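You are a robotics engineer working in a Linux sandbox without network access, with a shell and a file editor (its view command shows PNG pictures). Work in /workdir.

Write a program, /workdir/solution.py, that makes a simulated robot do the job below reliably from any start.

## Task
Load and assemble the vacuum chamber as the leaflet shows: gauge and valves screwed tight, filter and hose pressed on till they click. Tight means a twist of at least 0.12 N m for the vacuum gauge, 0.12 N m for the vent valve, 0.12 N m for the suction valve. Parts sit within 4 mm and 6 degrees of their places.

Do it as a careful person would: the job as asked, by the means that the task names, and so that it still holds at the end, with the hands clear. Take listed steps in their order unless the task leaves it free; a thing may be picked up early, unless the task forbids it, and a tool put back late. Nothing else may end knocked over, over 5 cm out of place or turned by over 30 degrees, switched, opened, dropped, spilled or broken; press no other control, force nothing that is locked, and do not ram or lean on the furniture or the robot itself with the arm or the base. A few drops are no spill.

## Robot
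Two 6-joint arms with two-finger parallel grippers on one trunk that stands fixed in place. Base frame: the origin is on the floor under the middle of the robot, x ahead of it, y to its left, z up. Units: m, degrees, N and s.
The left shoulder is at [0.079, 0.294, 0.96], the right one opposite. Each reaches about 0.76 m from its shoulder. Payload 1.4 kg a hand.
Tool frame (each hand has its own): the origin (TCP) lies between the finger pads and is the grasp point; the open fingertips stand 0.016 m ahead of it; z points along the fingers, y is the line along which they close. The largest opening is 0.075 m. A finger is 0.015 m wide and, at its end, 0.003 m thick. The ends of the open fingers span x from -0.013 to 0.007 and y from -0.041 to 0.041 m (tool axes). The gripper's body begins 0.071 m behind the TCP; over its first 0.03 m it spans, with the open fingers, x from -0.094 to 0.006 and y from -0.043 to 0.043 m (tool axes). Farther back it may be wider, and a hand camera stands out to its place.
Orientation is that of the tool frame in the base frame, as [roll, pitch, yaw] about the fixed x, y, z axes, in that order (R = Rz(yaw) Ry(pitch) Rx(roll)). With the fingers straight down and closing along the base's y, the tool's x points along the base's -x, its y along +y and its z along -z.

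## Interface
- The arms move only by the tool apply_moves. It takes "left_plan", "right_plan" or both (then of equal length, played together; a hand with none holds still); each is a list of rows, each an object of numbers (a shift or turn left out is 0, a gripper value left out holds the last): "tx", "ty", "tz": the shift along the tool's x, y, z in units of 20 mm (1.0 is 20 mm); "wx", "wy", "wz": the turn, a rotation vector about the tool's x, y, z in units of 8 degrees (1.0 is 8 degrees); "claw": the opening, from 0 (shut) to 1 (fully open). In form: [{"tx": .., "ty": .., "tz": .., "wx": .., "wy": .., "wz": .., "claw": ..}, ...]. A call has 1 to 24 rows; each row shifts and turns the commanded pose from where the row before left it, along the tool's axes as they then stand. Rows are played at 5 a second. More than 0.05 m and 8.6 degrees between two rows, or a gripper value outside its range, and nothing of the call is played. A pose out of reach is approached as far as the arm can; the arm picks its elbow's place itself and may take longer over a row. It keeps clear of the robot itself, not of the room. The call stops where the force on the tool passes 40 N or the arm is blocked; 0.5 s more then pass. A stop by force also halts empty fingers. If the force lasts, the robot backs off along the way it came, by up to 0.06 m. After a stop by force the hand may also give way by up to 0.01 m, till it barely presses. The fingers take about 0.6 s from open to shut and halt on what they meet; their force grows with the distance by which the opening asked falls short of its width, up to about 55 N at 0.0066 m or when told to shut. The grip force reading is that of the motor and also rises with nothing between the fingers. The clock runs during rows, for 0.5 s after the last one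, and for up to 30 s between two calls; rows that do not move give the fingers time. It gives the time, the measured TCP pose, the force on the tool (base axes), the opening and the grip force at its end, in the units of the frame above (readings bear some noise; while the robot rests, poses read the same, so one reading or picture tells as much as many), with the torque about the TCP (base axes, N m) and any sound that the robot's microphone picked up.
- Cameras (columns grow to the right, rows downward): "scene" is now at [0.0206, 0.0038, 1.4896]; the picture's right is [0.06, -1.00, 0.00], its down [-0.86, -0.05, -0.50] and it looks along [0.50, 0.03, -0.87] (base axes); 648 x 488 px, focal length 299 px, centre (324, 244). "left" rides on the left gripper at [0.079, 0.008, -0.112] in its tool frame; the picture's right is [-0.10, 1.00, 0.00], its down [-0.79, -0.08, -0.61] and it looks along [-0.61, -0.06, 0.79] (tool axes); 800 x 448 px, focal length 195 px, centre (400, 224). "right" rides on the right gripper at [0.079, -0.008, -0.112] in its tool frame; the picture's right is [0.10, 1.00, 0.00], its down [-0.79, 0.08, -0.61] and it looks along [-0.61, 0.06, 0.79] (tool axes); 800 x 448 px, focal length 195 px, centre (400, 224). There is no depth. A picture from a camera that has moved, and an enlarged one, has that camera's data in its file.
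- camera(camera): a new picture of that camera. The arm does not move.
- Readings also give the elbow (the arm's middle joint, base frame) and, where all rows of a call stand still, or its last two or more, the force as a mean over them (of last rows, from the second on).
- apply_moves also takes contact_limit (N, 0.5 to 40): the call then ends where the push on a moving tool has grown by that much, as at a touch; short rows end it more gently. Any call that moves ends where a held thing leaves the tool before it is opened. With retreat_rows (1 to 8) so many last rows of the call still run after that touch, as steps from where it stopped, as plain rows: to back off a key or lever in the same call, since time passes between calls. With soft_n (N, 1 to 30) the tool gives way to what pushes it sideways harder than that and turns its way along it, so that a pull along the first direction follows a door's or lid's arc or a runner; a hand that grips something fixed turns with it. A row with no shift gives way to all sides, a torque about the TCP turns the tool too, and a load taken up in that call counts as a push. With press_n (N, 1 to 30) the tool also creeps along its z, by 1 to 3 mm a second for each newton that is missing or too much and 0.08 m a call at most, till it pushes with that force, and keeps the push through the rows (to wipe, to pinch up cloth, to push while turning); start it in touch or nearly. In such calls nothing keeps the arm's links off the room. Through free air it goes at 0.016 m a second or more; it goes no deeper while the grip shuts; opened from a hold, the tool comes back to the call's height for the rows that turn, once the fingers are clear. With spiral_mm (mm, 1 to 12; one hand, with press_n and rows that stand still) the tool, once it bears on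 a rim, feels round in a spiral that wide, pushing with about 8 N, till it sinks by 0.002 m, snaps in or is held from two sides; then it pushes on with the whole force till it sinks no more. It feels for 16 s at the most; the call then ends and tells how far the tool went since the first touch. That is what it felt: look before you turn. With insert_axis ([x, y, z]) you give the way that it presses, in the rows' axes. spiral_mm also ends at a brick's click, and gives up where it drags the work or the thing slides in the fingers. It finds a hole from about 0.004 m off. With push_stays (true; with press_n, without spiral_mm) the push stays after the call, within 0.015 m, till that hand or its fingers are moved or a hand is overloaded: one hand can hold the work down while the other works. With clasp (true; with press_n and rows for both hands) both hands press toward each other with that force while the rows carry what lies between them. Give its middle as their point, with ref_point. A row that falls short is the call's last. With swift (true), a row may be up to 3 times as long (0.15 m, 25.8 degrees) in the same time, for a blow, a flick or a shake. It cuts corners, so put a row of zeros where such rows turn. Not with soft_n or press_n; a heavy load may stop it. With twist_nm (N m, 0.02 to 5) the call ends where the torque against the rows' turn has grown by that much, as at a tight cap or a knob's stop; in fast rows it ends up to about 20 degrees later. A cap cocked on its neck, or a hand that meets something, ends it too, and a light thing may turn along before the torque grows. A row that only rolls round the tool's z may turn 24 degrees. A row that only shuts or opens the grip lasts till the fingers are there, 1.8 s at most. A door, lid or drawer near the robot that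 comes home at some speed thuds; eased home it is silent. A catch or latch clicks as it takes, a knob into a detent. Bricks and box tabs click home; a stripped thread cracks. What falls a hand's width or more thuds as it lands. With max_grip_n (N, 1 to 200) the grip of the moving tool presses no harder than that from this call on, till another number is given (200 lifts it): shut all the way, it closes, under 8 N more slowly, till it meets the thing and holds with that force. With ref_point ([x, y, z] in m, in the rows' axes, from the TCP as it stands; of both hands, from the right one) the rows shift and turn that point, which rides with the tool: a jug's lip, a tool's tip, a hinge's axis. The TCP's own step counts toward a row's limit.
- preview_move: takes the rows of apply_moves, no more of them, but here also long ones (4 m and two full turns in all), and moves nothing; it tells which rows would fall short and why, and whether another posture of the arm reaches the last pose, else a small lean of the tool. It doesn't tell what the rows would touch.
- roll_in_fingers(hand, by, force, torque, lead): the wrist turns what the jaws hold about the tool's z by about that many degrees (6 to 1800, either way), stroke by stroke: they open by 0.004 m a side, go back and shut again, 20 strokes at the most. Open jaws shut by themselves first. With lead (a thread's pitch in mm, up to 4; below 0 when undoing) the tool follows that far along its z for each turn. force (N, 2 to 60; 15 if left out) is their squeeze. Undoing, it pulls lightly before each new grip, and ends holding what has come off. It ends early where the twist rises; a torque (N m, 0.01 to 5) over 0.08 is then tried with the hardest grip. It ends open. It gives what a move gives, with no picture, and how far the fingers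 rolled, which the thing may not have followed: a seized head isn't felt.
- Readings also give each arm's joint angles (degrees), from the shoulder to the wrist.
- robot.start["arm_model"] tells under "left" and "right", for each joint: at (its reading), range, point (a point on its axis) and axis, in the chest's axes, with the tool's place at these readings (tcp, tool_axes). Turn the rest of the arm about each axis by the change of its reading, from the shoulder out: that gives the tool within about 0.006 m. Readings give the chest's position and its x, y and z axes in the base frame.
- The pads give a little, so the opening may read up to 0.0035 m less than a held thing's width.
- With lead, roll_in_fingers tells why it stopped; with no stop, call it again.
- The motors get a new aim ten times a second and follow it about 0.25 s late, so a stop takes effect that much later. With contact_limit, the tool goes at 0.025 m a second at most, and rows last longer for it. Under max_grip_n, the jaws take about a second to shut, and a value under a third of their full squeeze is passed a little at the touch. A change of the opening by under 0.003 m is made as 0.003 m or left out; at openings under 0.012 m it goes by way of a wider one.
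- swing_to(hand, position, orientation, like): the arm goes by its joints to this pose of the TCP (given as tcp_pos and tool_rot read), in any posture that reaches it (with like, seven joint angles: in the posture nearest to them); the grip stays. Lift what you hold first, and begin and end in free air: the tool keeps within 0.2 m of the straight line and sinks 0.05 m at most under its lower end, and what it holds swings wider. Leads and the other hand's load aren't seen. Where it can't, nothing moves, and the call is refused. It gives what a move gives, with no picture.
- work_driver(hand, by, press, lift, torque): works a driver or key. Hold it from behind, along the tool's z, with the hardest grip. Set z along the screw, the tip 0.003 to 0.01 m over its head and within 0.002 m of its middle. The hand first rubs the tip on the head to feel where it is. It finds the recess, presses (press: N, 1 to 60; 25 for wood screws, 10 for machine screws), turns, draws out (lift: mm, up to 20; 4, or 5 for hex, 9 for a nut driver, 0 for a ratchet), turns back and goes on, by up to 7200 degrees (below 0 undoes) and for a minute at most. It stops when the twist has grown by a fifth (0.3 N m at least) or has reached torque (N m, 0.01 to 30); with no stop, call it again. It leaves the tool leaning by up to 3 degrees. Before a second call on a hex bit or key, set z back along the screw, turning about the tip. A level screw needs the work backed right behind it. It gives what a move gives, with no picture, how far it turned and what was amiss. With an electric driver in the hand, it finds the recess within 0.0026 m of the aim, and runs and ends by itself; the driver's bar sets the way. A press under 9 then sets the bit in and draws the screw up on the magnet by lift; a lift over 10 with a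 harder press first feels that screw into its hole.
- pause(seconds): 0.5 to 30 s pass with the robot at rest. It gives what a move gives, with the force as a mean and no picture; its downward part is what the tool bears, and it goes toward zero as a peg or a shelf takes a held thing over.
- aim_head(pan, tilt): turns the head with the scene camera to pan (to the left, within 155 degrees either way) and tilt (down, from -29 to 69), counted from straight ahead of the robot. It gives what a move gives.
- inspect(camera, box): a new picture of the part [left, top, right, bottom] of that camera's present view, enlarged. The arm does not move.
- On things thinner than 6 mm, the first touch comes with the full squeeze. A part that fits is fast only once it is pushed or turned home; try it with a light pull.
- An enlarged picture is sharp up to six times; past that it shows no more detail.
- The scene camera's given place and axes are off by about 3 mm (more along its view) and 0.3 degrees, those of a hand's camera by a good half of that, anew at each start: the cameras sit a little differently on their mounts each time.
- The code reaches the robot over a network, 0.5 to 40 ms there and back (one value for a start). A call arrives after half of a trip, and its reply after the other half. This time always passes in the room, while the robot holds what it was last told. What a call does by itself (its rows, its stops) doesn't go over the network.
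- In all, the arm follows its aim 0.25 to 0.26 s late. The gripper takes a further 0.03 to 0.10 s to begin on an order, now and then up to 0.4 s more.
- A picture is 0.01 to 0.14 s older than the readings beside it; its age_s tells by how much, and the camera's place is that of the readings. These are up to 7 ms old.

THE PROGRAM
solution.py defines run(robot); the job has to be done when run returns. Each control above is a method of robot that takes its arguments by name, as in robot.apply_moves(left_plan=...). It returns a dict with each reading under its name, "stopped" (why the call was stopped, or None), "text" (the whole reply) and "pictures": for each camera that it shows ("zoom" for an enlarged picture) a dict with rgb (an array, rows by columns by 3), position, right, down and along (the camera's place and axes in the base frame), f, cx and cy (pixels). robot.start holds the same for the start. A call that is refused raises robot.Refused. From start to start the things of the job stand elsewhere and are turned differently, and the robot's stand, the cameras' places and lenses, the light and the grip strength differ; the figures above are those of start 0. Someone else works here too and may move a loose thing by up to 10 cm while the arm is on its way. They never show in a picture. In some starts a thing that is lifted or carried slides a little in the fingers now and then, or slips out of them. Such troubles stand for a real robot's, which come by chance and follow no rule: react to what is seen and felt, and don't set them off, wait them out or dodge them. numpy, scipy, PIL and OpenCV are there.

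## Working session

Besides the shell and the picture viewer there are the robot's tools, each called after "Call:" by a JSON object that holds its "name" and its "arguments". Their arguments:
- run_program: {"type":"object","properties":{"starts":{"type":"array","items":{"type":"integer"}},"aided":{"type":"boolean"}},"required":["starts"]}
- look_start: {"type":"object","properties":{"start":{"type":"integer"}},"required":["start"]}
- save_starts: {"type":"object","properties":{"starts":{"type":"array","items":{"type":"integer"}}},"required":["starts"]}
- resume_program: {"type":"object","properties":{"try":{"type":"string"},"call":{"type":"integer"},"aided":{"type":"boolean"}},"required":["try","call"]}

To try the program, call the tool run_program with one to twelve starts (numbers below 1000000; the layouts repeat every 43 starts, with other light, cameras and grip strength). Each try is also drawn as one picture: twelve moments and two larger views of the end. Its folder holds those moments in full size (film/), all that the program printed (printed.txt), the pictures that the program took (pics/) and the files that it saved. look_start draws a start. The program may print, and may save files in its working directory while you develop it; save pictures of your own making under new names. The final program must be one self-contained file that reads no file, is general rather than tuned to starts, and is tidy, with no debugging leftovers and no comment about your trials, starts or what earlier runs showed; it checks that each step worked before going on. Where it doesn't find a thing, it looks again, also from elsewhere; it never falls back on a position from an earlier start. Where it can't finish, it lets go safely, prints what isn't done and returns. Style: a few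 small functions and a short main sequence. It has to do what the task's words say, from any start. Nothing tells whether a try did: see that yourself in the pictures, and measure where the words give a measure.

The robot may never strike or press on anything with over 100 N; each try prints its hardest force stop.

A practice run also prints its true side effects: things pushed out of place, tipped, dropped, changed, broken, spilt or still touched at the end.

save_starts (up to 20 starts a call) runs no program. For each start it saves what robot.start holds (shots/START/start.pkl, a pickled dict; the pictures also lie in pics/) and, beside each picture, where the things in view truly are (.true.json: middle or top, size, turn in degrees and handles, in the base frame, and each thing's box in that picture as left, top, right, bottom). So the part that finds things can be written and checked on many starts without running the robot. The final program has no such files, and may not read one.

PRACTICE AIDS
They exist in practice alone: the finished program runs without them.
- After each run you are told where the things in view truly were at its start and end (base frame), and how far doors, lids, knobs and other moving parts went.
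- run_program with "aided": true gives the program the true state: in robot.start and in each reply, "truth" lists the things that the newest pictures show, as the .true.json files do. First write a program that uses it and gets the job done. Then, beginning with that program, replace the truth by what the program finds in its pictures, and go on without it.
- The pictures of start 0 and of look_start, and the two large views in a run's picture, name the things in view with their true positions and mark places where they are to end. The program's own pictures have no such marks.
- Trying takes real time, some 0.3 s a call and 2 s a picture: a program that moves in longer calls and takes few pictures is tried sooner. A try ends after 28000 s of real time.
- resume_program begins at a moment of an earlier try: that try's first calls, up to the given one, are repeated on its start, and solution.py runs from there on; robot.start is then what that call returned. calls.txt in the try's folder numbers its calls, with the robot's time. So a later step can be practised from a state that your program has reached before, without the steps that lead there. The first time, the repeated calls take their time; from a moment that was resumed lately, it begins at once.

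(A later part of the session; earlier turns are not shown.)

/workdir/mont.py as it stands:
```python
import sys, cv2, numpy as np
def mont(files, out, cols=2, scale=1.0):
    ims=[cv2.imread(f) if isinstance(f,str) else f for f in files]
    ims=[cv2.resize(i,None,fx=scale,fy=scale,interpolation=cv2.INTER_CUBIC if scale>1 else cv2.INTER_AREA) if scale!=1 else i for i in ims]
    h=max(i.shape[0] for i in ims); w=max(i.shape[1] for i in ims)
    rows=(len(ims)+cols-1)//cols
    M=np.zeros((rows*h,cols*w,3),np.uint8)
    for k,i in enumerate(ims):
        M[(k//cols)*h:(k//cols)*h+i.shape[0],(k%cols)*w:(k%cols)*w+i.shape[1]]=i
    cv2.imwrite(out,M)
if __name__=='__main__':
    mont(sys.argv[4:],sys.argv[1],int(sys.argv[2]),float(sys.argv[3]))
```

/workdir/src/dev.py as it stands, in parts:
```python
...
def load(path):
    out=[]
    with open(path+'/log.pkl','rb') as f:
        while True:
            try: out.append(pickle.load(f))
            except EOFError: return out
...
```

```bash
cd /workdir && cat src/j_steps.py src/k_main.py
```

```text
# ---------------------------------------------------------------- the steps of the leaflet

FULL_THREAD = 3 * 360
STEADY = 6


def under_hose(bench, middle, radius):
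    return int((np.linalg.norm(bench.hose.points[:, :2] - middle[:2], axis=1) < radius).sum())


def draw_out(bench, part):
    """Draws a flat part out from under the hose."""
    obstacles, goals = bench.obstacles(part, bench.table, bench.hose), []
    for way, distance in product(range(0, 360, 15), np.arange(0.06, 0.25, 0.03)):
        stations = [shifted(part.T, heading(way) * step) for step in np.linspace(0.02, distance, 6)]
        on_bench = bench.area.find_simplex(stations[-1][:2, 3]) >= 0
        if on_bench and min(clearance(carry(T, part.skin), 0, obstacles) for T in stations) > 0.004:
            crossed = sum(under_hose(bench, T[:3, 3], 0.09) for T in stations) * distance
            goals.append((stations[-1], crossed / 100 + under_hose(bench, stations[-1][:3, 3], 0.115) / 20 + 4 * distance))

    grasp, goal = approach(bench, part, lambda options: best_move(bench, options, goals))
    pick(bench, grasp, 0.006)
    arm = grasp.arm
    arm.line(shifted(goal, 0.006 * UP) @ inv(arm.held), 0.008)
    arm.line(shifted(goal, -0.002 * UP) @ inv(arm.held), 0.003)
    let_go(arm)


def lift_hose_off(bench, part):
    """Takes the hose by a piece beside a part, and lays it down farther off."""
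    away = heading(70 * np.sign(part.p[1] - bench.parts['pot'].p[1]))
    inmost = bench.hose.points[bench.hose.tree.query(part.p)[1]]
    piece = Part('hose', [Round('blue', (-4, 4), 4)], [], rests=(90,))
    for point in bench.hose.spaced(inmost, 0, 0.12):
        piece.T = frame(p=flat(point) + (TABLE + 0.004) * UP)
        goals = [(shifted(piece.T, away * (far - (point - part.p) @ away)), abs(far - 0.14) * 20) for far in (0.12, 0.14, 0.16)]
        if move := best_move(bench, snatches(bench, piece, piece.p), goals):
            return move_roughly(bench, *move, 0.05 if length(flat(inmost - part.p)) > 0.06 else 0.11)
    raise Trouble(f'no hand can take the hose off the {part.name}')


def uncover(bench, part, means):
    for _ in range(3):
        if under_hose(bench, part.p, part.corners[:, 0].max() - 0.004) < 10:
            return
        means(bench, part)
        survey(bench)
        look_for(bench, part)


def load_carrier(bench, carrier):
    uncover(bench, carrier, lift_hose_off)
    seat(bench, carrier, bench.parts['pot'], [(spun(at(0, 0, 6), spin), 0) for spin in (0, 180)])


def load_cup(bench, cup):
    carrier = bench.parts['carrier']
    free = [ring for ring in (at(42.1, 0, 3.8), at(-42.1, 0, 3.8))
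            if not any(part.base is carrier and gap(part.T, carrier.T @ ring)[0] < 0.03 for part in bench.known())]
    seat(bench, cup, carrier, [offset for ring in free for offset in any_turn(ring)])


def fit_gasket(bench, gasket):
    uncover(bench, gasket, draw_out)
    seat(bench, gasket, bench.parts['pot'], any_turn(at(0, 0, 74.5)))


def close_lid(bench, lid):
    gasket, pot = bench.parts['gasket'], bench.parts['pot']
    seat(bench, lid, gasket, [(spun(at(0, 0, 8.5), bearing(pot.T[:3, 0]) - bearing(gasket.T[:3, 0])), 0)])


def stud_of(part, height):
    return at(*PORTS[STUDS[part.name]][:2], height)


def swing(arm, T, first, last, press=0.0, **options):
    """Turns the tool about the vertical, from so many degrees clockwise of the pose T to so many."""
    angles = np.linspace(first, last, int(abs(last - first) / 7.8) + 2)
    return arm.play(arm.aims_along([yawed(T, -a) for a in angles], press), **options)


def stand_on(bench, part, lid, offsets):
    """Stands a fitting on its stud or nipple, with a bit of a turn to help it down; gives the arm, which still holds it."""
    arm, offset = bring(bench, part, lid, offsets)
    for _ in range(4):
        place = lid.T @ offset
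        arm.line(shifted(place, -0.002 * UP) @ inv(arm.held), 0.002)
        turns = (spun(place, -spin) @ inv(arm.held) for spin in range(0, 11 if part.spare else 41, 5))
        poses = list(takewhile(lambda T: joint_room(arm.posture(T)) > 2 and crowding(arm, T, arm.width, bench.obstacles(part)) < 1, turns))
        arm.play(arm.aims_along([arm.tool, *(poses or [arm.tool])], 3))
        arm.relax()
        if part.clicked:
            return arm
        inspect_load(bench, arm)
        inspect_chamber(bench, arm, lid)
        miss = carry(inv(lid.T @ offset), part.p)
        if length(miss[:2]) < 0.0022 and miss[2] < 0.0015:
            return arm
        arm.rise(0.02)
        line_up(bench, arm, lid, offset)
    raise Trouble(f'the {part.name} does not find its place on the lid')


def wind(arm, start, sweep, loose):
    """One stroke: in one go as far as the fitting is surely loose, then by steps. Gives the turn, and whether the fitting came to a stand."""
    def gone():
        return (bearing(start[:3, 1]) - bearing(arm.tool[:3, 1]) + 30) % 360 - 30

    arm.line(start, press=STEADY)
    if loose > 10 and swing(arm, start, 0, min(loose, sweep), STEADY, twist_nm=0.45):
        arm.line(yawed(start, -gone()), press=STEADY)
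    while (before := gone()) < sweep - 4:
        swing(arm, start, before, before + 5, STEADY)
        if gone() - before < 2.3:
            return gone(), True
    return gone(), False


def stands(bench, arm, part, height):
    """Whether a fitting is seen on its stud, no higher than this."""
    lid = bench.parts['lid']
    part.T = lid.T @ stud_of(part, height)
    spin_to_fit(arm.look(part.hull), part, bench.blockers(part))
    with suppress(Trouble):
        return sits(bench, arm, part, lid, inv(lid.T) @ part.T, 0.006, 0.003)


def tighten(bench, part, lid):
    """Screws a fitting down, stroke by stroke, till it holds against the wrist; gives the arm."""
    stud, opening = stud_of(part, 23), (part.holds[0][2] + 20) / 1000
    planned = (lid.T @ stud)[:3, 3]
    arm, first, sweep = best_stroke(bench, part, planned)
    park(bench, *(other for other in bench.arms if other is not arm))
    travel(bench, arm, arm.raised(first, 0.05), opening)
    if not part.turned and not stands(bench, arm, part, 25.5):
        part.base = None
        raise Trouble(f'the {part.name} does not stand on its stud')
    for k in range(6 * 360 // sweep):
        start = shifted(first, (lid.T @ stud)[:3, 3] - planned)
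        if k:
            arm.nudge_to(start)
        else:
            arm.creep(arm.raised(start, 0.04), 0.0015)
            arm.line(start, 0.006)
        arm.grip(0, 45)
        if arm.width < 0.015:
            part.base = None
            raise Trouble(f'the {part.name} has left its stud')
        gone, halted = wind(arm, start, sweep, 0.86 * FULL_THREAD - part.turned)
        part.turned += gone
        arm.relax()
        arm.grip(opening)
        if halted and (part.turned > 0.8 * FULL_THREAD or gone < 5):
            return arm
        swing(arm, start, gone, 0)
        inspect_chamber(bench, arm, lid)
    raise Trouble(f'the {part.name} does not get tight')


def true_up(bench, lid):
    """Turns the lid back by its knob if it has crept round."""
    def askew():
        return wrap(bearing(lid.T[:3, 0]) - bearing(bench.parts['pot'].T[:3, 0]))

    if abs(askew()) > 3.5 and grasps(bench, lid):
        arm = take_hold(bench, lid)
        for _ in range(4):
            if abs(askew()) > 1.2:
                arm.line(yawed(lid.T, -askew() - 2 * np.sign(askew())) @ inv(arm.held))
                arm.relax()
                inspect_load(bench, arm)
        let_go(arm, 0.06)
        lid.T = frame(turn(UP, bearing(lid.T[:3, 0])), carry(lid.base.T, 0.0085 * UP))
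        inspect_chamber(bench, arm, lid)


def make_fast(bench, arm, part, height):
    """Notes how a fitting on its seat is turned; from then on it is a piece of the lid."""
    lid = bench.parts['lid']
    part.T = lid.T @ spun(stud_of(part, height), bearing((inv(lid.T) @ part.T)[:3, 0]))
    if len(part.spins) > 1:
        spin_to_fit(arm.look(part.hull), part, bench.blockers(part))
    lid.absorb(part)


def screw_on(bench, part):
    lid = bench.parts['lid']
    if part.base is None:
        let_go(stand_on(bench, part, lid, any_turn(stud_of(part, 25.5))))
        part.base, part.turned = lid, 0
    if part.T is not None:
        arm = tighten(bench, part, lid)
        arm.rise(0.05)
        if not stands(bench, arm, part, 20.7):
            raise Trouble(f'the {part.name} is not down on its seat')
        make_fast(bench, arm, part, 20.7)
    true_up(bench, lid)


def push_home(arm, lid):
    """Presses the fitting in the hand down till it clicks, harder and harder as far as the wrist bears it."""
    part = arm.load
    home = frame(turn(UP, bearing(part.T[:3, 0])), (lid.T @ stud_of(part, 61.4))[:3, 3]) @ inv(arm.held)
    most = min(27, 2.6 / np.abs(leverage(arm.hand, arm.q)[3:]).max())
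    for press in np.arange(2, most, 4):
        if part.clicked or arm.line(home, 0.003, press) or length(flat(arm.tool[:3, 3] - home[:3, 3])) > 0.007:
            break
    let_go(arm)


def press_on(bench, part):
    lid = bench.parts['lid']
    offsets = any_turn(stud_of(part, 72))
    if part.spare:
        offsets = [(offset, abs(wrap(bearing(offset[:3, 0]) - 110)) / 60) for offset, _ in offsets]
    for k in range(4):
        if not part.clicked:
            arm = take_hold(bench, part) if k else stand_on(bench, part, lid, offsets)
            push_home(arm, lid)
            if part.clicked:
                make_fast(bench, arm, part, 61.4)
    if not part.clicked:
        raise Trouble(f'the {part.name} does not click home')
    true_up(bench, lid)
# ---------------------------------------------------------------- the job

STAGES = [(load_carrier, ['carrier']), (load_cup, ['first cup', 'second cup']), (fit_gasket, ['gasket']), (close_lid, ['lid']),
          (screw_on, ['gauge', 'suction valve', 'vent valve']), (press_on, ['filter', 'coupler'])]


def put_back(bench, arm):
    """Sets the part in the hand down where it came from or, with no way there, on what is under it."""
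    with suppress(Trouble):
        arm.rise(0.03)
        travel(bench, arm, arm.raised(arm.load.origin @ inv(arm.held), 0.035))
    if arm.load:
        drop = carry(arm.tool @ arm.held, arm.load.corners)[:, 2].min() - TABLE + 0.003
        depths = takewhile(lambda depth: joint_room(arm.posture(shifted(arm.tool, -depth * UP))) > 0, np.arange(0, drop + 0.004, 0.004))
        arm.line(shifted(arm.tool, -max(depths, default=0) * UP), 0.004, contact_limit=8)


def clear_hands(bench):
    """Puts down what a hand still holds, and takes the hands away."""
    for arm in bench.arms:
        with suppress(Trouble):
            if arm.load and arm.width > 0.004 and not arm.load.clicked:
                put_back(bench, arm)
        with suppress(Trouble):
            if arm.load or arm.tool[2, 3] < TABLE + 0.2:
                let_go(arm, 0.06)
    for arm in bench.arms:
        with suppress(Trouble):
            park(bench, arm)


def attempt(bench, step, part):
    look_for(bench, bench.parts['pot'])
    look_for(bench, part)
    try:
        step(bench, part)
    except OutOfReach:
        if not part.level and not part.base:
            shift_aside(bench, part)
        raise


def do_stage(bench, step, names, undone):
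    """Does a step for each of its parts; after a mishap it looks at everything anew, and the part goes to the end of the line."""
    line = list(names)
    for _ in range(5 + 4 * len(names)):
        name = line.pop(0)
        try:
            attempt(bench, step, bench.parts[name])
            undone.remove(name)
        except (Trouble, bench.robot.Refused) as trouble:
            print(trouble)
            line.append(name)
            clear_hands(bench)
            survey(bench)
        if not line:
            return
    raise Trouble('too many mishaps')


def run(robot):
    bench, undone = Bench(robot), [name for _, names in STAGES for name in names]
    try:
        robot.aim_head(pan=0, tilt=60)
        survey(bench)
        for arm in bench.arms:
            calibrate(bench, arm)
        for step, names in STAGES:
            if step in (screw_on, fit_gasket):
                survey(bench)
            do_stage(bench, step, names, undone)
    except (Trouble, robot.Refused) as trouble:
        print(f'{trouble}; not done: {", ".join(undone)}')
    clear_hands(bench)
```

```bash
cd /workdir && cat hooks.py x5.py lg.sh p6.py case.py build.py
```

```text
import sys, time, os, traceback, pickle, glob; sys.path.insert(0,'/workdir/src')
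import dev
LOG=None; R=None; B=None; PICS=[]; DEPTH=[0,0]; TAKEN=[]; CASES=("inspect_part","inspect_load","inspect_chamber","sits")
def say(*a):
    global LOG
    if LOG is None: LOG=open('out.txt','a')
    print('[%d %ds]'%(R.n,R.t)+' '*DEPTH[0],*a,file=LOG,flush=True)
def mm(v): return (np.asarray(v)*1000).round(1)
TRUE={'pot':'chamber pot','carrier':'cup carrier','first cup':'silicone cup','second cup':'silicone cup','gasket':'rim gasket','lid':'chamber lid','gauge':'vacuum gauge','filter':'air filter','coupler':'hose coupler','holder':'fittings holder'}
def true_of(part,T=None):
    L=[t for t in (T or R.truth) if t['name']==TRUE.get(part.name,part.name)]
    return min(L,key=lambda t:length(t['centre']-part.middle) if part.T is not None else 0) if L else None
def mid(p): return carry(p.T,[*p.pivot[:2],p.pivot[2]])
def err(part):
    t=true_of(part); return 'none' if not t or part.T is None else '%s tilt %.0f/%.0f'%(mm(mid(part)-t['centre']),angle(part.axis,UP),t['tilt'])
def txt(r): return ' | '.join(l for l in r['text'].split('\n') if not l.startswith(('left_','right_','chest','head','left joints','right joints','time_s')))
def pose_txt(arm,T): return '%s %s pitch %.0f yaw %.0f'%(arm.hand,mm(T[:3,3]).round(),np.degrees(np.arctan2(-T[2,0],-T[2,2])),wrap(bearing(T[:3,1])-90))
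_look=Arm.look
def look(self,points=None):
    p=_look(self,points); PICS.append(p); del PICS[:-3]; TAKEN.append((cv2.imencode('.png',np.uint8(p.rgb),[16,1])[1],p.f,p.centre,p.camera.T)); return p
Arm.look=look
def overlay(tag,parts):
    p=PICS[-1]; blockers=B.blockers(); os_=[Outline(p,b,blockers) for b in parts if b.T is not None]
    name='f%04d_%s.jpg'%(R.n,tag.replace(' ','_')); cv2.imwrite(name,dev.draw(p,os_,gain=min(2.5,110/np.median(p.rgb))),[1,75])
    return '%s %s'%(name,[round(agreement(p,b,blockers),2) for b in parts if b.T is not None])
def traced(name,after=None,quiet=False):
    f=globals()[name]
    def g(*a,**k):
        t=time.process_time(); names=[getattr(x,'name',getattr(x,'hand','')) for x in a if hasattr(x,'name') or hasattr(x,'hand')]
        if not quiet: say('>',name,*names)
        DEPTH[0]+=1; r=None; case=name in CASES and snapshot((B,a,k,R.truth)); n0=R.n; del TAKEN[:len(TAKEN)*(not DEPTH[1])]; DEPTH[1]+=bool(case)
        try:
            r=f(*a,**k); return r
        except Trouble as e: say('TROUBLE in',name,e); raise
        finally:
            DEPTH[0]-=1; DEPTH[1]-=bool(case)
            if case and not DEPTH[1]: pickle.dump((name,case,TAKEN[:],R.truth),open('case_%04d_%s.pkl'%(R.n,name),'wb'))
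            if after:
                try: say('<',name,*names,after(r,*a,**k))
                except Exception as e: say('<',name,'?',repr(e)[:60])
    globals()[name]=g
traced('inspect_part',lambda r,b,a,p:(overlay('part_'+p.name,[p]),err(p)),True)
traced('inspect_load',lambda r,b,a:(overlay('load_'+a.load.name,[a.load]),err(a.load),'w %.1f'%(1000*a.width)),True)
traced('inspect_chamber',lambda r,b,a,p,*k:(overlay('base_'+p.name,[p]+[o for o in b.chamber() if o is not p]),err(p),'yaw %.1f/%s'%(bearing(p.T[:3,0]),(true_of(p) or {}).get('yaw')),a.load and 'rel %s'%mm(carry(inv(p.T),a.load.p))),True)
traced('sits',lambda r,b,a,p,base,off,*k:(r,overlay('sits_'+p.name,[p]),err(p),mm((inv(base.T@off)@p.T)[:3,3])),True)
traced('approach',lambda r,*a:'%s cost %.1f open %.0f hold %s -> %s'%(pose_txt(r[0].arm,r[0].part.T@r[0].pose),r[0].cost,1000*r[0].opening,mm(r[0].pose[:3,3]),pose_txt(r[0].arm,r[1]@r[0].pose)))
traced('survey',lambda r,b:' '.join('%s %s'%(p.name[:4],'---' if p.T is None else int(length(mm(flat(p.middle-true_of(p)['centre'])))) if true_of(p) else '?') for p in b.parts.values() if not p.base),True)
traced('search',lambda r,b,pic,ps,*h:' '.join('%s %.2f %s'%(p.name,p.score,err(p)) for p in ps) if len(ps)==1 else '',True)
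traced('calibrate',lambda r,b,a:(a.errors[:6].round(1),mm(a.errors[6:9])),True)
traced('best_stroke',lambda r,*a:(pose_txt(r[0],r[1]),r[2]),True)
traced('wind',lambda r,arm,s,sw,loose:('at %.0f +%.0f'%(0.86*1080-loose,r[0]),r[1],'w %.1f'%(1000*arm.width),' '.join(STEPS[-8:]),STEPS.clear()),True)
for n in ('pick','lay_down','line_up','draw_out','lift_hose_off','stand_on','take_hold','tighten','clear_hands','put_back','shift_aside','move_roughly','push_home','look_from','true_up'):
    if n in globals(): traced(n)
STEPS=[]
_swing=swing
def swing(arm,T,first,last,press=0.0,**o):
    r=_swing(arm,T,first,last,press,**o)
    if press: STEPS.append('%.1f%s/%.2f'%(wrap(bearing(T[:3,1])-bearing(arm.tool[:3,1])-last),'!'*bool(r),arm.reply[arm.hand+'_moment'][2]))
    return r
_line=Arm.line
def line(self,goal,step=0.015,press=0.0,**o):
    r=_line(self,goal,step,press,**o)
    if sys._getframe(1).f_code.co_name=='push_home': say('press',press,'off',mm(self.tool[:3,3]-goal[:3,3]),'deg %.1f'%gap(self.tool,goal)[1],'F',self.reply[self.hand+'_wrist_force'],'w %.1f'%(1000*self.width),r)
    return r
Arm.line=line
_note=Arm.note
def note(self,reply):
    _note(self,reply)
    odd=[l for l in reply.get('text','').split('\n') if l and not l.startswith(('left_','right_','chest','head','left joints','right joints','time_s'))]
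    if R and R.n and odd: say('TEXT',' | '.join(odd)[:160])
    if R and R.t>globals().get('CAP',2000): say('CAP'); raise Stop
Arm.note=note
class Saver(pickle.Pickler):
    def persistent_id(s,o):
        if o is R: return 'robot'
        if isinstance(o,type) and globals().get(o.__name__) is o and o.__module__==Bench.__module__: return o.__name__
class Light(Saver):
    def persistent_id(s,o):
        if isinstance(o,np.ndarray) and o.ndim==3 and o.size>1e5: return 'BIG'
        return Saver.persistent_id(s,o)
BIG=None
def snapshot(x):
    import io
    f=io.BytesIO(); Light(f).dump(x); return f.getvalue()
class Loader(pickle.Unpickler):
    def persistent_load(s,n): return R if n=='robot' else globals()[n]
def save_state(tag):
    for a in B.arms: a.reply={k:v for k,v in a.reply.items() if k!='pictures'}
    Saver(open('state_%d.pkl'%R.n,'wb')).dump((B,tag)); say('STATE',R.n,tag)
def saving(step):
    def g(bench,part):
        save_state(part.name); step(bench,part); say('DONE',part.name)
    g.__name__=step.__name__; return g
class Stop(Exception): pass
_Bench=Bench.__init__
def _init(self,robot):
    cv2.setNumThreads(1)
    global B
    B=self; _Bench(self,robot)
Bench.__init__=_init
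_do_stage=do_stage
TROUBLES=[0]
_clear=clear_hands
def clear_hands(bench):
    TROUBLES[0]+=1
    if TROUBLES[0]>globals().get('MAXT',3): raise Stop
    _clear(bench)
def do_stage(bench,step,names,undone): _do_stage(bench,saving(step),names,undone)
_run=run
def final_truth():
    T=R.camera(camera='scene').get('truth') or []; pot=[t for t in T if t['name']=='chamber pot']
    for t in T:
        if t['name'] in TRUE.values() or 'valve' in t['name']: say('END',t['name'],mm(np.array(t['centre'])-(pot[0]['centre'] if pot else 0)),t['yaw'],t['tilt'])
def load_state(path,call):
    global B
    B,tag=Loader(open(glob.glob('/workdir/runs/%s/state_%d.pkl'%(path,call))[0],'rb')).load(); now=R.pause(seconds=0.5)
    for a in B.arms: a.note(now)
    class Fake: start=dict(now,pictures={h:dict(rgb=np.zeros((64,64,3)),f=1,cx=0,cy=0,right=[1,0,0],down=[0,1,0],along=[0,0,1],position=[0,0,0]) for h in SIDE})
    new=Bench.__new__(Bench); _Bench(new,Fake); B.trunk=new.trunk
    for k,v in vars(new).items(): vars(B).setdefault(k,v)
    for a,n in zip(B.arms,new.arms):
        for k,v in vars(n).items(): vars(a).setdefault(k,v)
    for n,p in new.parts.items():
        for k,v in vars(p).items():
            if k in ('holds','squeeze','hover','spare','marks','rests','spins') or k not in vars(B.parts[n]): setattr(B.parts[n],k,v)
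    return B,tag
def go_on(bench,tag):
    undone=[n for _,names in STAGES for n in names]; undone=undone[undone.index(tag):]
    for step,names in STAGES:
        names=[n for n in names if n in undone]
        if names:
            if tag not in names and step in (screw_on,fit_gasket): survey(bench)
            do_stage(bench,step,names,undone)
    park(bench)
def run(robot):
    global R
    R=dev.Log(robot); t=time.process_time()
    try:
        if 'RESUME' in globals():
            state=load_state(*RESUME); globals().get('resumed',go_on)(*state)
        else: _run(R)
    except Stop: pass
    except Exception: say(traceback.format_exc()); print(traceback.format_exc()[-500:])
    say('cpu',round(time.process_time()-t)); final_truth()
MAXT=7; CAP=2200
#!/bin/bash
# lg.sh run from to : compact log
grep -v "TEXT stops so far: [0-9]*, the hardest at [0-9]* N$" runs/$1/out.txt | sed -e 's/f[0-9]\{4\}_[a-z_]*.jpg //; s/inspect_//; s/array//g; s/np.float64//g; s/[()'"'"']//g; s/  */ /g; s/< //' | awk -v a=${2:-0} -v b=${3:-99999} '{n=substr($1,2)+0; if (n>=a && n<=b) print}' | cut -c1-${W:-170}
from d1 import *; import core, cProfile, pstats, resource
class Rb:
    def __init__(s,run,first=4):
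        s.P=[p for p in dev.pics('runs/'+run,first+14) if first<=p['n']<first+14]; s.start=pickle.load(open('shots/0/start.pkl','rb')); s.truth=[t for p in s.P[:1] for t in p['truth']]
    def camera(s,camera): return {'pictures':{'scene':s.P.pop(0)}}
    def inspect(s,camera,box): return {'pictures':{'zoom':s.P.pop(0)}}
def err(r,p):
    L=[length(flat(p.middle-t['centre'])) for t in r.truth if t['name']==TRUE.get(p.name,p.name)]; return round(1000*min(L)) if L else -1
if __name__=='__main__':
  core.park=lambda *a:0
  for run in sys.argv[1:]:
    r=Rb(run); b=Bench(r); t0=time.process_time(); pr=cProfile.Profile(); pic=pr.runcall(survey,b)
    print(run,'%.0fs'%(time.process_time()-t0),pic.size,' '.join('%s %s'%(p.name[:4],'%.2f(%d)'%(p.score,err(r,p)) if p.T is not None else '---') for p in b.parts.values()),flush=True)
    cv2.imwrite('v/scan_%s.jpg'%run,dev.draw(pic,[Outline(pic,p) for p in b.known()],gain=min(2.5,110/np.median(pic.rgb))))
  pstats.Stats(pr).sort_stats('cumtime').print_stats(14)
  print(resource.getrusage(0).ru_maxrss//1024,'MB')
"""replays saved look calls offline"""
import sys,io,pickle,glob; sys.path.insert(0,'/workdir/src')
import core,dev; from core import *
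G=vars(core)
class L(pickle.Unpickler):
    def persistent_load(s,n): return G.get(n)
TRUE={'pot':'chamber pot','carrier':'cup carrier','first cup':'silicone cup','second cup':'silicone cup','gasket':'rim gasket','lid':'chamber lid','gauge':'vacuum gauge','filter':'air filter','coupler':'hose coupler','holder':'fittings holder'}
def load(f):
    name,blob,taken,truth=pickle.load(open(f,'rb')); B,a,k,_=L(io.BytesIO(blob)).load()
    pics=[Picture(cv2.imdecode(p,1),f_,c,Body(T)) for p,f_,c,T in taken]; it=iter(pics*3)
    Arm.look=lambda s,points=None: next(it)
    return name,B,a,k,pics,truth
def err(p,truth):
    t=min([t for t in truth if t['name']==TRUE.get(p.name,p.name)],key=lambda t:length(t['centre']-p.middle)); return ((p.middle-t['centre'])*1000).round(1)
def overlay(pic,B,parts): return dev.draw(pic,[Outline(pic,b,B.blockers()) for b in parts],gain=min(2.5,110/np.median(pic.rgb)))
import sys,glob
core='\n\n'.join(open(f).read().rstrip('\n')+'\n' for f in sorted(glob.glob('/workdir/src/[a-z]_*.py')))
open('/workdir/core.py','w').write(core)
tail=''.join('\n\n'+open('/workdir/'+f).read() for f in sys.argv[1:])
open('/workdir/solution.py','w').write(core+tail)
```

```bash
cd /workdir && for s in 3 20 5 13; do wc -l runs/034_start$s/printed.txt; done; W=170 ./lg.sh 034_start20 | grep -n "STEP\|rouble\|reach\|not \|survey" | head -50
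```

```text
8 runs/034_start3/printed.txt
8 runs/034_start20/printed.txt
8 runs/034_start5/printed.txt
8 runs/034_start13/printed.txt
2:[12 8s] survey carr 5 gask 5 pump ? leaf 4 firs 6 seco 5 lid 6 pot 6 hold 7 gaug 8 suct 6 vent 7 filt 5 coup 7
64:[140 291s] survey gask 5 pump ? leaf 5 lid 6 pot 4 hold 7 gaug 8 suct 6 vent 7 filt 5 coup 7
98:[204 415s] survey pump ? leaf 4 pot 4 hold 7 gaug 8 suct 6 vent 7 filt 5 coup 7
102:[206 437s] TROUBLE in part the gauge is not where it was
104:[206 437s] TROUBLE in approach the gauge is not where it was
105:[206 437s] approach ? TypeError"NoneType object is not subscriptable"
106:[206 437s] TROUBLE in stand_on the gauge is not where it was
109:[219 444s] survey pump ? leaf 4 pot 4 hold 7 gaug 6 suct 6 vent 7 filt 5 coup 7
157:[326 722s] TROUBLE in stand_on a pose is out of the right arms reach
163:[343 737s] survey pump ? leaf 4 pot 2 hold 7 gaug 5 suct 12 vent 7 filt 5 coup 7
176:[361 799s] TROUBLE in chamber the lid is not where it was
178:[361 799s] TROUBLE in line_up the lid is not where it was
179:[361 799s] TROUBLE in stand_on the lid is not where it was
184:[377 816s] survey pump ? leaf 4 pot 3 hold 7 gaug 6 suct 12 vent 8 filt 5 coup 8
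195:[389 859s] TROUBLE in chamber the lid is not where it was
197:[389 859s] TROUBLE in line_up the lid is not where it was
198:[389 859s] TROUBLE in stand_on the lid is not where it was
203:[405 876s] survey pump ? leaf 1 pot 3 hold 7 gaug 6 suct 12 vent 8 filt 5 coup 7
208:[411 938s] TROUBLE in part the suction valve is not where it was
210:[411 938s] TROUBLE in approach the suction valve is not where it was
211:[411 938s] approach ? TypeError"NoneType object is not subscriptable"
212:[411 938s] TROUBLE in stand_on the suction valve is not where it was
216:[422 946s] survey pump ? leaf 4 pot 3 hold 7 gaug 6 suct 12 vent 8 filt 5 coup 7
233:[446 1009s] TROUBLE in chamber the lid is not where it was
235:[446 1009s] TROUBLE in stand_on the lid is not where it was
240:[462 1027s] survey pump ? leaf 4 pot 3 hold 6 gaug 6 suct 12 vent 8 filt 5 coup 7
251:[474 1072s] TROUBLE in chamber the lid is not where it was
253:[474 1072s] TROUBLE in line_up the lid is not where it was
254:[474 1072s] TROUBLE in stand_on the lid is not where it was
259:[490 1089s] survey pump ? leaf 1 pot 3 hold 7 gaug 6 suct 12 vent 8 filt 5 coup 7
264:[496 1152s] TROUBLE in part the suction valve is not where it was
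266:[496 1152s] TROUBLE in approach the suction valve is not where it was
267:[496 1152s] approach ? TypeError"NoneType object is not subscriptable"
268:[496 1152s] TROUBLE in stand_on the suction valve is not where it was
```

```bash
cd /workdir && W=200 ./lg.sh 034_start20 255 362; cat runs/034_start20/printed.txt | head -3
```

```text
[257 588s] > approach suction valve
[259 592s] part right suction valve [0.63], [ 3.5 -4.4 -0.1] tilt 90/91
[259 592s] approach suction valve right [ 357. -249. 756.] pitch 40 yaw 20 cost 2.4 open 48 hold [-2.5 4.7 41.5] -> right [331. 55. 888.] pitch -50 yaw -62
[259 592s] > pick
[262 601s] part right suction valve [0.57], [ 4.1 -4.4 0.2] tilt 90/91
[263 605s] TEXT stopped in row 7 right hand: the force on the tool changed by as much as was asked; the commanded pose now lies on the rows line, as far along as the tool go
[267 609s] load right [0.56], [ 4.8 -4.3 0.3] tilt 90/90, w 25.9
[267 609s] > line_up right lid
[270 616s] load right [0.73], [ 2.1 -1.3 0.7] tilt 3/2, w 25.9
[271 616s] chamber right lid [0.65, 0.0, 0.0, 0.0, 0.0, 0.0], [ 2.1 -1.1 3.8] tilt 0/0, yaw -89.7/-90.0, rel [-45.6 -23.9 53.6]
[274 623s] load right [0.71], [ 2.8 -1.8 1. ] tilt 0/1, w 25.9
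[275 623s] chamber right lid [0.64, 0.0, 0.0, 0.0, 0.0, 0.0], [ 2.9 -1.9 4. ] tilt 0/0, yaw -89.7/-90.0, rel [-49.4 -28.7 31.6]
[278 631s] load right [0.71], [ 3.7 -2.2 0.6] tilt 0/1, w 25.9
[279 631s] chamber right lid [0.64, 0.0, 0.0, 0.0, 0.0, 0.0], [ 3.1 -2.7 4.1] tilt 0/0, yaw -89.9/-90.0, rel [-48.5 -28.1 33. ]
[283 634s] load right [0.72], [ 2.9 -1.9 2.7] tilt 1/0, w 25.9
[284 634s] chamber right lid [0.6, 0.0, 0.0, 0.0, 0.0, 0.0], [ 3.1 -1.9 4.7] tilt 0/0, yaw -89.6/-90.0, rel [-48.3 -28. 27.6]
[285 636s] > line_up right lid
[287 638s] load right [0.72], [ 4.6 -3.1 3. ] tilt 3/3, w 25.6
[288 638s] chamber right lid [0.48, 0.0, 0.0, 0.0, 0.0, 0.0], [ 2.9 -2.4 1.6] tilt 0/3, yaw -87.8/-87.0, rel [-47.6 -27.7 33. ]
[295 659s] load right [0.69], [ 3.5 -3.7 1.7] tilt 2/2, w 20.2
[296 659s] chamber right lid [0.38, 0.0, 0.0, 0.0, 0.0, 0.0], [ 2.7 -1.6 3.5] tilt 0/2, yaw -87.7/-84.0, rel [-46.2 -31.3 29.7]
[303 675s] load right [0.67], [ 4.7 -4.3 -0.3] tilt 10/10, w 20.2
[304 675s] chamber right lid [0.14, 0.0, 0.0, 0.0, 0.0, 0.0], [ 3.8 -7.3 -8.5] tilt 0/10, yaw -87.7/-78.0, rel [-46.8 -36.5 31.4]
[311 691s] load right [0.68], [ 5.1 -3.3 -2.3] tilt 11/11, w 20.5
[312 691s] chamber right lid [0.17, 0.0, 0.0, 0.0, 0.0, 0.0], [ 3.6 -7.4 -10.5] tilt 0/11, yaw -87.3/-79.0, rel [-47.5 -33.8 30.5]
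[319 707s] load right [0.66], [ 4.6 -3.3 -2.5] tilt 12/12, w 20.5
[320 707s] chamber right lid [0.3, 0.0, 0.0, 0.0, 0.0, 0.0], [ 2. -5.3 -11.4] tilt 0/12, yaw -87.4/-81.0, rel [-48. -30.6 30.3]
[326 722s] TROUBLE in stand_on a pose is out of the right arms reach
[326 722s] > clear_hands
[326 722s] > put_back right
[328 725s] TEXT stopped in row 6 right hand: the force on the tool changed by as much as was asked; the commanded pose now lies on the rows line, as far along as the tool go
[343 737s] search 
[343 737s] search suction valve 0.55 [ 12.4 -1.7 -15.2] tilt 5/4
[343 737s] survey pump ? leaf 4 pot 2 hold 7 gaug 5 suct 12 vent 7 filt 5 coup 7
[343 737s] STATE 343 vent valve
[343 737s] > stand_on vent valve lid
[343 737s] > approach vent valve
[345 764s] part right vent valve [0.73], [ 4.9 -0.6 0.5] tilt 70/69
[345 764s] approach vent valve right [ 538. -136. 762.] pitch 30 yaw -65 cost 1.1 open 48 hold [ 0. 0. 30.] -> right [327. -38. 881.] pitch -40 yaw -67
[345 764s] > pick
[349 777s] part right vent valve [0.63], [4.5 0. 0.4] tilt 70/69
[353 783s] load right [0.61], [ 6.3 -2.7 -1.1] tilt 71/79, w 26.3
[353 783s] > line_up right lid
[355 788s] load right [0.59], [ 6.9 -2.6 -2.6] tilt 9/9, w 26.3
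[356 788s] chamber right lid [0.1, 0.0, 0.87, 0.0, 0.0, 0.0], [ 2.5 -14.1 0. ] tilt 0/4, yaw -86.7/-73.0, rel [ 53.2 -22.9 54.3]
[360 799s] load right [0.54], [ 5. -1.8 -3.5] tilt 1/4, w 26.3
[361 799s] TROUBLE in chamber the lid is not where it was
[361 799s] chamber right lid [0.09, 0.0, 0.58, 0.0, 0.0, 0.0], [ 2.5 -14.1 0. ] tilt 0/4, yaw -86.7/-73.0, rel [ 49.3 -27.7 32.1]
[361 799s] TROUBLE in line_up the lid is not where it was
[361 799s] TROUBLE in stand_on the lid is not where it was
[361 799s] > clear_hands
[361 799s] > put_back right
the gauge is not where it was
a pose is out of the right arm's reach
the lid is not where it was
```

```bash
cd /workdir && python p6.py 034_start21 2>&1 | head -3
```

```text
034_start21 33s [2592 1420] carr 0.84(9) gask 0.76(9) pump 0.41(-1) leaf 0.69(-1) firs 0.77(8) seco 0.64(8) lid --- pot 0.48(10) hold 0.70(-1) gaug 0.65(8) suct 0.47(8) vent 0.64(12) filt 0.42(12) coup 0.56(15)
         10965663 function calls (10915748 primitive calls) in 27.304 seconds
```

```bash
cd /workdir && W=190 ./lg.sh 034_start3 | grep -n "TROUBLE\|STATE" | cut -c1-110 | head -40; W=190 ./lg.sh 034_start14 | grep "yaw -\?[0-9.]*/" | sed -e 's/ chamber.*yaw//' -e 's/, .*//' | awk '{split($3,a,"/"); if (a[2]!=last) print; last=a[2]}' | head -20; W=190 ./lg.sh 034_start14 | grep "STATE\|true_up"
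```

```text
5:[30 68s] STATE 30 carrier
22:[57 118s] STATE 57 first cup
39:[83 182s] STATE 83 second cup
58:[119 252s] STATE 119 gasket
90:[173 359s] STATE 173 lid
111:[224 454s] STATE 224 gauge
146:[345 653s] STATE 345 suction valve
204:[505 942s] STATE 505 vent valve
208:[508 956s] TROUBLE in approach no hand can take the vent valve toward its place
210:[508 956s] TROUBLE in stand_on no hand can take the vent valve toward its place
214:[517 990s] TROUBLE in move_roughly the vent valve has slipped out of the fingers
215:[517 990s] TROUBLE in shift_aside the vent valve has slipped out of the fingers
219:[530 998s] STATE 530 vent valve
265:[674 1264s] STATE 674 filter
298:[725 1369s] STATE 725 coupler
328:[775 1448s] TROUBLE in chamber the lid is not where it was
330:[775 1448s] TROUBLE in line_up the lid is not where it was
331:[775 1448s] TROUBLE in stand_on the lid is not where it was
337:[794 1474s] STATE 794 coupler
347:[808 1508s] TROUBLE in chamber the lid is not where it was
349:[808 1508s] TROUBLE in line_up the lid is not where it was
350:[808 1508s] TROUBLE in stand_on the lid is not where it was
356:[827 1531s] STATE 827 coupler
366:[841 1564s] TROUBLE in chamber the lid is not where it was
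368:[841 1564s] TROUBLE in line_up the lid is not where it was
369:[841 1564s] TROUBLE in stand_on the lid is not where it was
375:[859 1584s] STATE 859 coupler
385:[872 1614s] TROUBLE in chamber the lid is not where it was
387:[872 1614s] TROUBLE in line_up the lid is not where it was
388:[872 1614s] TROUBLE in stand_on the lid is not where it was
394:[890 1633s] STATE 890 coupler
404:[903 1664s] TROUBLE in chamber the lid is not where it was
406:[903 1664s] TROUBLE in line_up the lid is not where it was
407:[903 1664s] TROUBLE in stand_on the lid is not where it was
413:[921 1685s] STATE 921 coupler
423:[934 1715s] TROUBLE in chamber the lid is not where it was
425:[934 1715s] TROUBLE in line_up the lid is not where it was
426:[934 1715s] TROUBLE in stand_on the lid is not where it was
432:[952 1736s] STATE 952 coupler
442:[965 1768s] TROUBLE in chamber the lid is not where it was
[42 83s] -85.6/-90.0
[68 153s] -85.9/-86.0
[153 321s] -85.6/-90.0
[179 367s] -45.6/-125.0
[217 446s] -85.2/-85.0
[318 607s] -85.9/-86.0
[366 713s] -86.1/-85.0
[30 62s] STATE 30 carrier
[57 111s] STATE 57 first cup
[82 176s] STATE 82 second cup
[119 248s] STATE 119 gasket
[167 342s] STATE 167 lid
[204 402s] STATE 204 gauge
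[320 607s] > true_up lid
[320 607s] STATE 320 suction valve
[468 867s] > true_up lid
[468 867s] STATE 468 vent valve
[623 1150s] > true_up lid
[623 1150s] STATE 623 filter
[715 1346s] > true_up lid
[715 1346s] STATE 715 coupler
[766 1435s] > true_up lid
```

```bash
cd /workdir && W=200 ./lg.sh 034_start3 725 794; grep END runs/034_start14/out.txt | head -3; W=200 ./lg.sh 034_start14 30 57 | tail -8
```

```text
[725 1369s] > true_up lid
[725 1369s] DONE filter
[725 1369s] STATE 725 coupler
[725 1369s] > stand_on coupler lid
[725 1369s] > approach coupler
[729 1379s] part left coupler [0.65], [-2.6 6.3 -3.7] tilt 92/90
[729 1379s] approach coupler left [359. 450. 755.] pitch 42 yaw 54 cost 0.7 open 46 hold [ 0. 0. 22.] -> left [357. 68. 921.] pitch -50 yaw -159
[729 1379s] > pick
[732 1387s] part left coupler [0.74], [-10.7 10.4 5.8] tilt 90/90
[736 1393s] load left [0.72], [-9.2 10.5 9. ] tilt 83/90, w 21.0
[736 1393s] > line_up left lid
[739 1403s] load left [0.67], [ 0.6 -7.1 9.7] tilt 1/10, w 21.0
[740 1403s] chamber left lid [0.33, 0.0, 0.0, 0.0, 0.0, 0.0], [ 3.9 -1.8 36.1] tilt 0/0, yaw -91.8/-90.0, rel [-52. -34.4 109.8]
[743 1411s] load left [0.65], [ 0.9 -6.2 13.2] tilt 2/10, w 21.0
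[744 1411s] chamber left lid [0.37, 0.0, 0.0, 0.0, 0.0, 0.0], [ 2.9 0.3 37.7] tilt 0/0, yaw -91.6/-90.0, rel [-45.5 -26.7 91.9]
[746 1415s] load left [0.65], [ 1.4 -5.9 13.2] tilt 1/11, w 21.0
[747 1415s] chamber left lid [0.5, 0.0, 0.0, 0.0, 0.0, 0.0], [ 2.2 0.7 39.4] tilt 0/0, yaw -91.2/-90.0, rel [-48. -26.6 88. ]
[749 1420s] load left [0.63], [ 1.3 -6.2 13.4] tilt 0/11, w 21.0
[750 1420s] chamber left lid [0.53, 0.0, 0.0, 0.0, 0.0, 0.0], [ 2.4 0.8 39.5] tilt 0/0, yaw -91.0/-90.0, rel [-48. -27.8 90.1]
[754 1425s] load left [0.6], [-0.3 -6.5 13.4] tilt 2/10, w 21.0
[755 1425s] chamber left lid [0.48, 0.0, 0.0, 0.0, 0.0, 0.0], [ 1.5 -0. 41.1] tilt 0/0, yaw -90.9/-91.0, rel [-47.1 -24.9 78.7]
[756 1426s] > line_up left lid
[758 1428s] load left [0.63], [ 1.9 -5.2 13.1] tilt 2/12, w 21.0
[759 1428s] chamber left lid [0.51, 0.0, 0.0, 0.0, 0.0, 0.0], [ 3.1 1.3 40.6] tilt 0/0, yaw -90.6/-91.0, rel [-43.1 -31.5 108.5]
[762 1435s] load left [0.65], [ 1. -5.6 11.9] tilt 0/11, w 21.0
[763 1435s] chamber left lid [0.6, 0.0, 0.0, 0.0, 0.0, 0.0], [ 1.5 0.7 40.6] tilt 0/0, yaw -90.7/-91.0, rel [-49.7 -27. 88.5]
[765 1440s] load left [0.67], [ 3. -5.2 10.3] tilt 1/10, w 21.0
[766 1440s] chamber left lid [0.61, 0.0, 0.0, 0.0, 0.0, 0.0], [ 1.5 0.7 40.6] tilt 0/0, yaw -90.8/-91.0, rel [-48.6 -27.7 88. ]
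[770 1445s] load left [0.63], [ -4.6 -11.5 4.9] tilt 0/9, w 21.0
[771 1445s] chamber left lid [0.43, 0.0, 0.0, 0.0, 0.0, 0.0], [ 0.8 -0.7 41.8] tilt 0/0, yaw -90.8/-91.0, rel [-46.3 -31.9 59.5]
[772 1447s] > line_up left lid
[774 1448s] load left [0.68], [ 1.3 -6.3 6.9] tilt 6/12, w 21.0
[775 1448s] TROUBLE in chamber the lid is not where it was
[775 1448s] chamber left lid [0.07, 0.0, 0.0, 0.0, 0.0, 0.0], [ 22.8 -11.7 29.8] tilt 0/15, yaw -90.8/-90.0, rel [-54.4 -39.3 84.7]
[775 1448s] TROUBLE in line_up the lid is not where it was
[775 1448s] TROUBLE in stand_on the lid is not where it was
[775 1448s] > clear_hands
[775 1448s] > put_back left
[780 1465s] TEXT stopped in row 10 left hand: the force on the tool changed by as much as was asked; the commanded pose now lies on the rows line, as far along as the tool go
[794 1474s] search 
[794 1474s] survey pump ? leaf 6 pot 3 hold 5 coup 9
[794 1474s] STATE 794 coupler
[794 1474s] > stand_on coupler lid
[794 1474s] > approach coupler
[772 1446s] END chamber pot [0. 0. 0.] -90.0 0
[772 1446s] END cup carrier [ 2. -1. -2.] -86.0 0
[772 1446s] END silicone cup [-2. 40. -3.] 34.0 0
[48 98s] chamber left pot [0.7], [-0.7 -4.4 3.3] tilt 0/0, yaw -85.6/-90.0, rel [-0.2 -2. 93.4]
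[50 102s] load left [0.72], [-2.5 -4.1 0.8] tilt 0/0, w 14.7
[51 102s] chamber left pot [0.54], [-0.6 -4.5 1.6] tilt 0/0, yaw -85.6/-90.0, rel [ 0.6 -0.1 94.6]
[56 111s] chamber left pot [0.56], [-2. -3.4 4. ] tilt 0/0, yaw -85.6/-90.0, None
[57 111s] sits left carrier pot True, [0.67], [-2.2 -3.6 1.5] tilt 0/0, [1.4, 1.7, 0. ]
[57 111s] DONE carrier
[57 111s] STATE 57 first cup
[57 111s] > approach first cup
```

```bash
cd /workdir && ls runs/034_start3 | grep "f07[2-7]" | head -30; python mont.py v/m.jpg 2 0.8 runs/034_start3/f0729* runs/034_start3/f0732* runs/034_start3/f0736* runs/034_start3/f0749*; python - <<'E'
import json,glob
ys=[]
for s in range(32):
    f=glob.glob('/workdir/shots/%d/pics/*scene*.true.json'%s)
    if not f: continue
    t=json.load(open(f[0])); t=t if isinstance(t,list) else t.get('things',t)
    p=[x for x in t if x['name']=='chamber pot']
    if p: ys.append((s,p[0].get('yaw',p[0].get('turn'))))
print(ys)
E
```

```text
f0729_part_coupler.jpg
f0732_part_coupler.jpg
f0736_load_coupler.jpg
f0739_load_coupler.jpg
f0740_base_lid.jpg
f0743_load_coupler.jpg
f0744_base_lid.jpg
f0746_load_coupler.jpg
f0747_base_lid.jpg
f0749_load_coupler.jpg
f0750_base_lid.jpg
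f0754_load_coupler.jpg
f0755_base_lid.jpg
f0758_load_coupler.jpg
f0759_base_lid.jpg
f0762_load_coupler.jpg
f0763_base_lid.jpg
f0765_load_coupler.jpg
f0766_base_lid.jpg
f0770_load_coupler.jpg
f0771_base_lid.jpg
f0774_load_coupler.jpg
f0775_base_lid.jpg
[(0, -92.0), (1, -91.0), (2, -89.0), (3, -92.0), (4, -90.0), (5, 93.0), (6, -95.0), (7, -90.0), (8, -90.0), (9, 86.0), (10, -92.0), (11, -87.0), (12, -95.0), (13, -90.0), (14, -90.0), (15, -91.0), (16, -93.0), (17, -86.0), (18, -89.0), (19, -90.0), (20, 87.0), (21, -101.0), (22, -97.0), (23, -91.0), (24, -94.0), (25, -89.0), (26, 167.0), (27, -95.0), (28, -85.0), (29, -87.0), (30, -86.0), (31, -90.0)]
```

View /workdir/v/m.jpg

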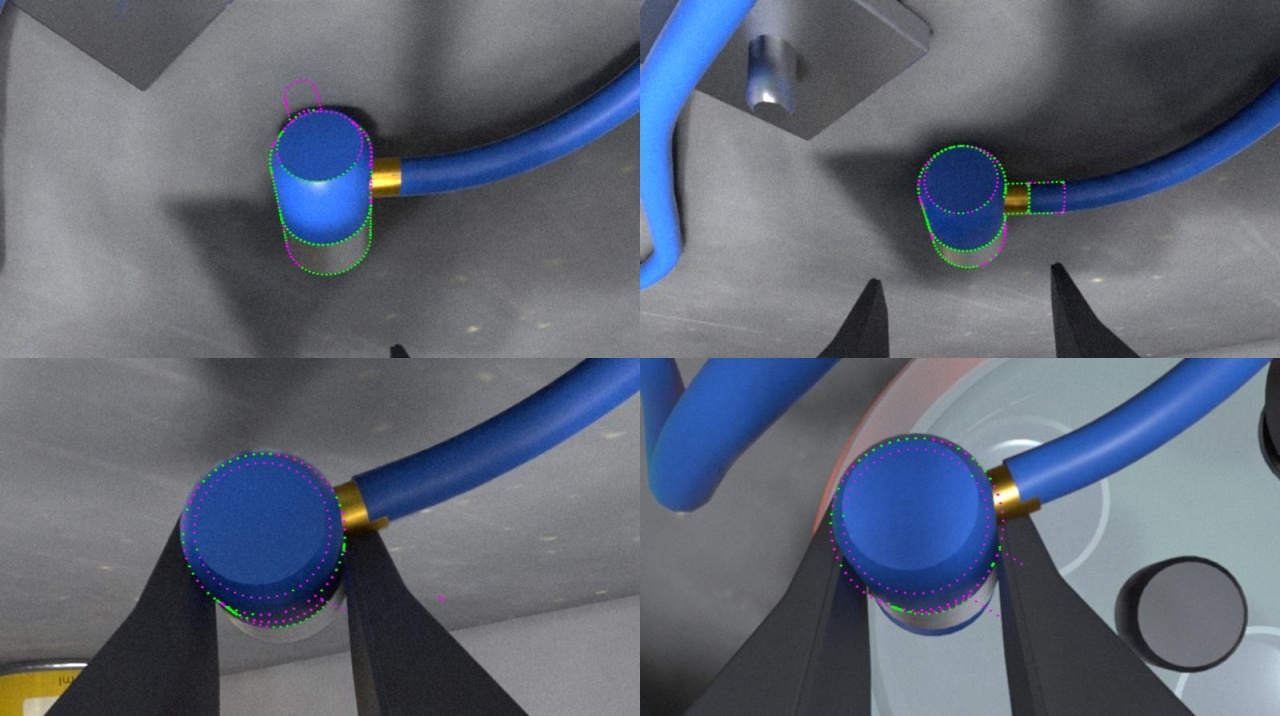

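```bash
cd /workdir && W=190 ./lg.sh 034_start5 | grep "TROUBLE\|STATE" | cut -c1-110 | head -50
```

```text
[30 69s] STATE 30 carrier
[55 116s] STATE 55 first cup
[82 182s] STATE 82 second cup
[120 258s] STATE 120 gasket
[178 414s] TROUBLE in pick the fingers missed the gasket
[191 423s] STATE 191 gasket
[225 510s] STATE 225 lid
[260 564s] STATE 260 gauge
[390 781s] STATE 390 suction valve
[543 1047s] STATE 543 vent valve
[688 1277s] STATE 688 filter
[690 1287s] TROUBLE in part the filter is not where it was
[690 1287s] TROUBLE in approach the filter is not where it was
[690 1287s] TROUBLE in stand_on the filter is not where it was
[703 1295s] STATE 703 coupler
[706 1311s] TROUBLE in approach no hand can take the coupler toward its place
[706 1311s] TROUBLE in stand_on no hand can take the coupler toward its place
[730 1348s] STATE 730 filter
[834 1554s] TROUBLE in stand_on the filter does not find its place on the lid
[852 1576s] STATE 852 coupler
[891 1664s] TROUBLE in part the coupler is not where it was
[891 1664s] TROUBLE in approach the coupler is not where it was
[891 1664s] TROUBLE in take_hold the coupler is not where it was
[901 1670s] STATE 901 filter
[965 1774s] STATE 965 coupler
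[990 1852s] TROUBLE in approach no hand can take the coupler toward its place
[990 1852s] TROUBLE in stand_on no hand can take the coupler toward its place
[1015 1899s] STATE 1015 coupler
[1015 1899s] TROUBLE in approach no hand can take the coupler toward its place
[1015 1899s] TROUBLE in stand_on no hand can take the coupler toward its place
[1041 1958s] STATE 1041 coupler
[1050 1984s] TROUBLE in stand_on the coupler cannot be set down as it is held
```

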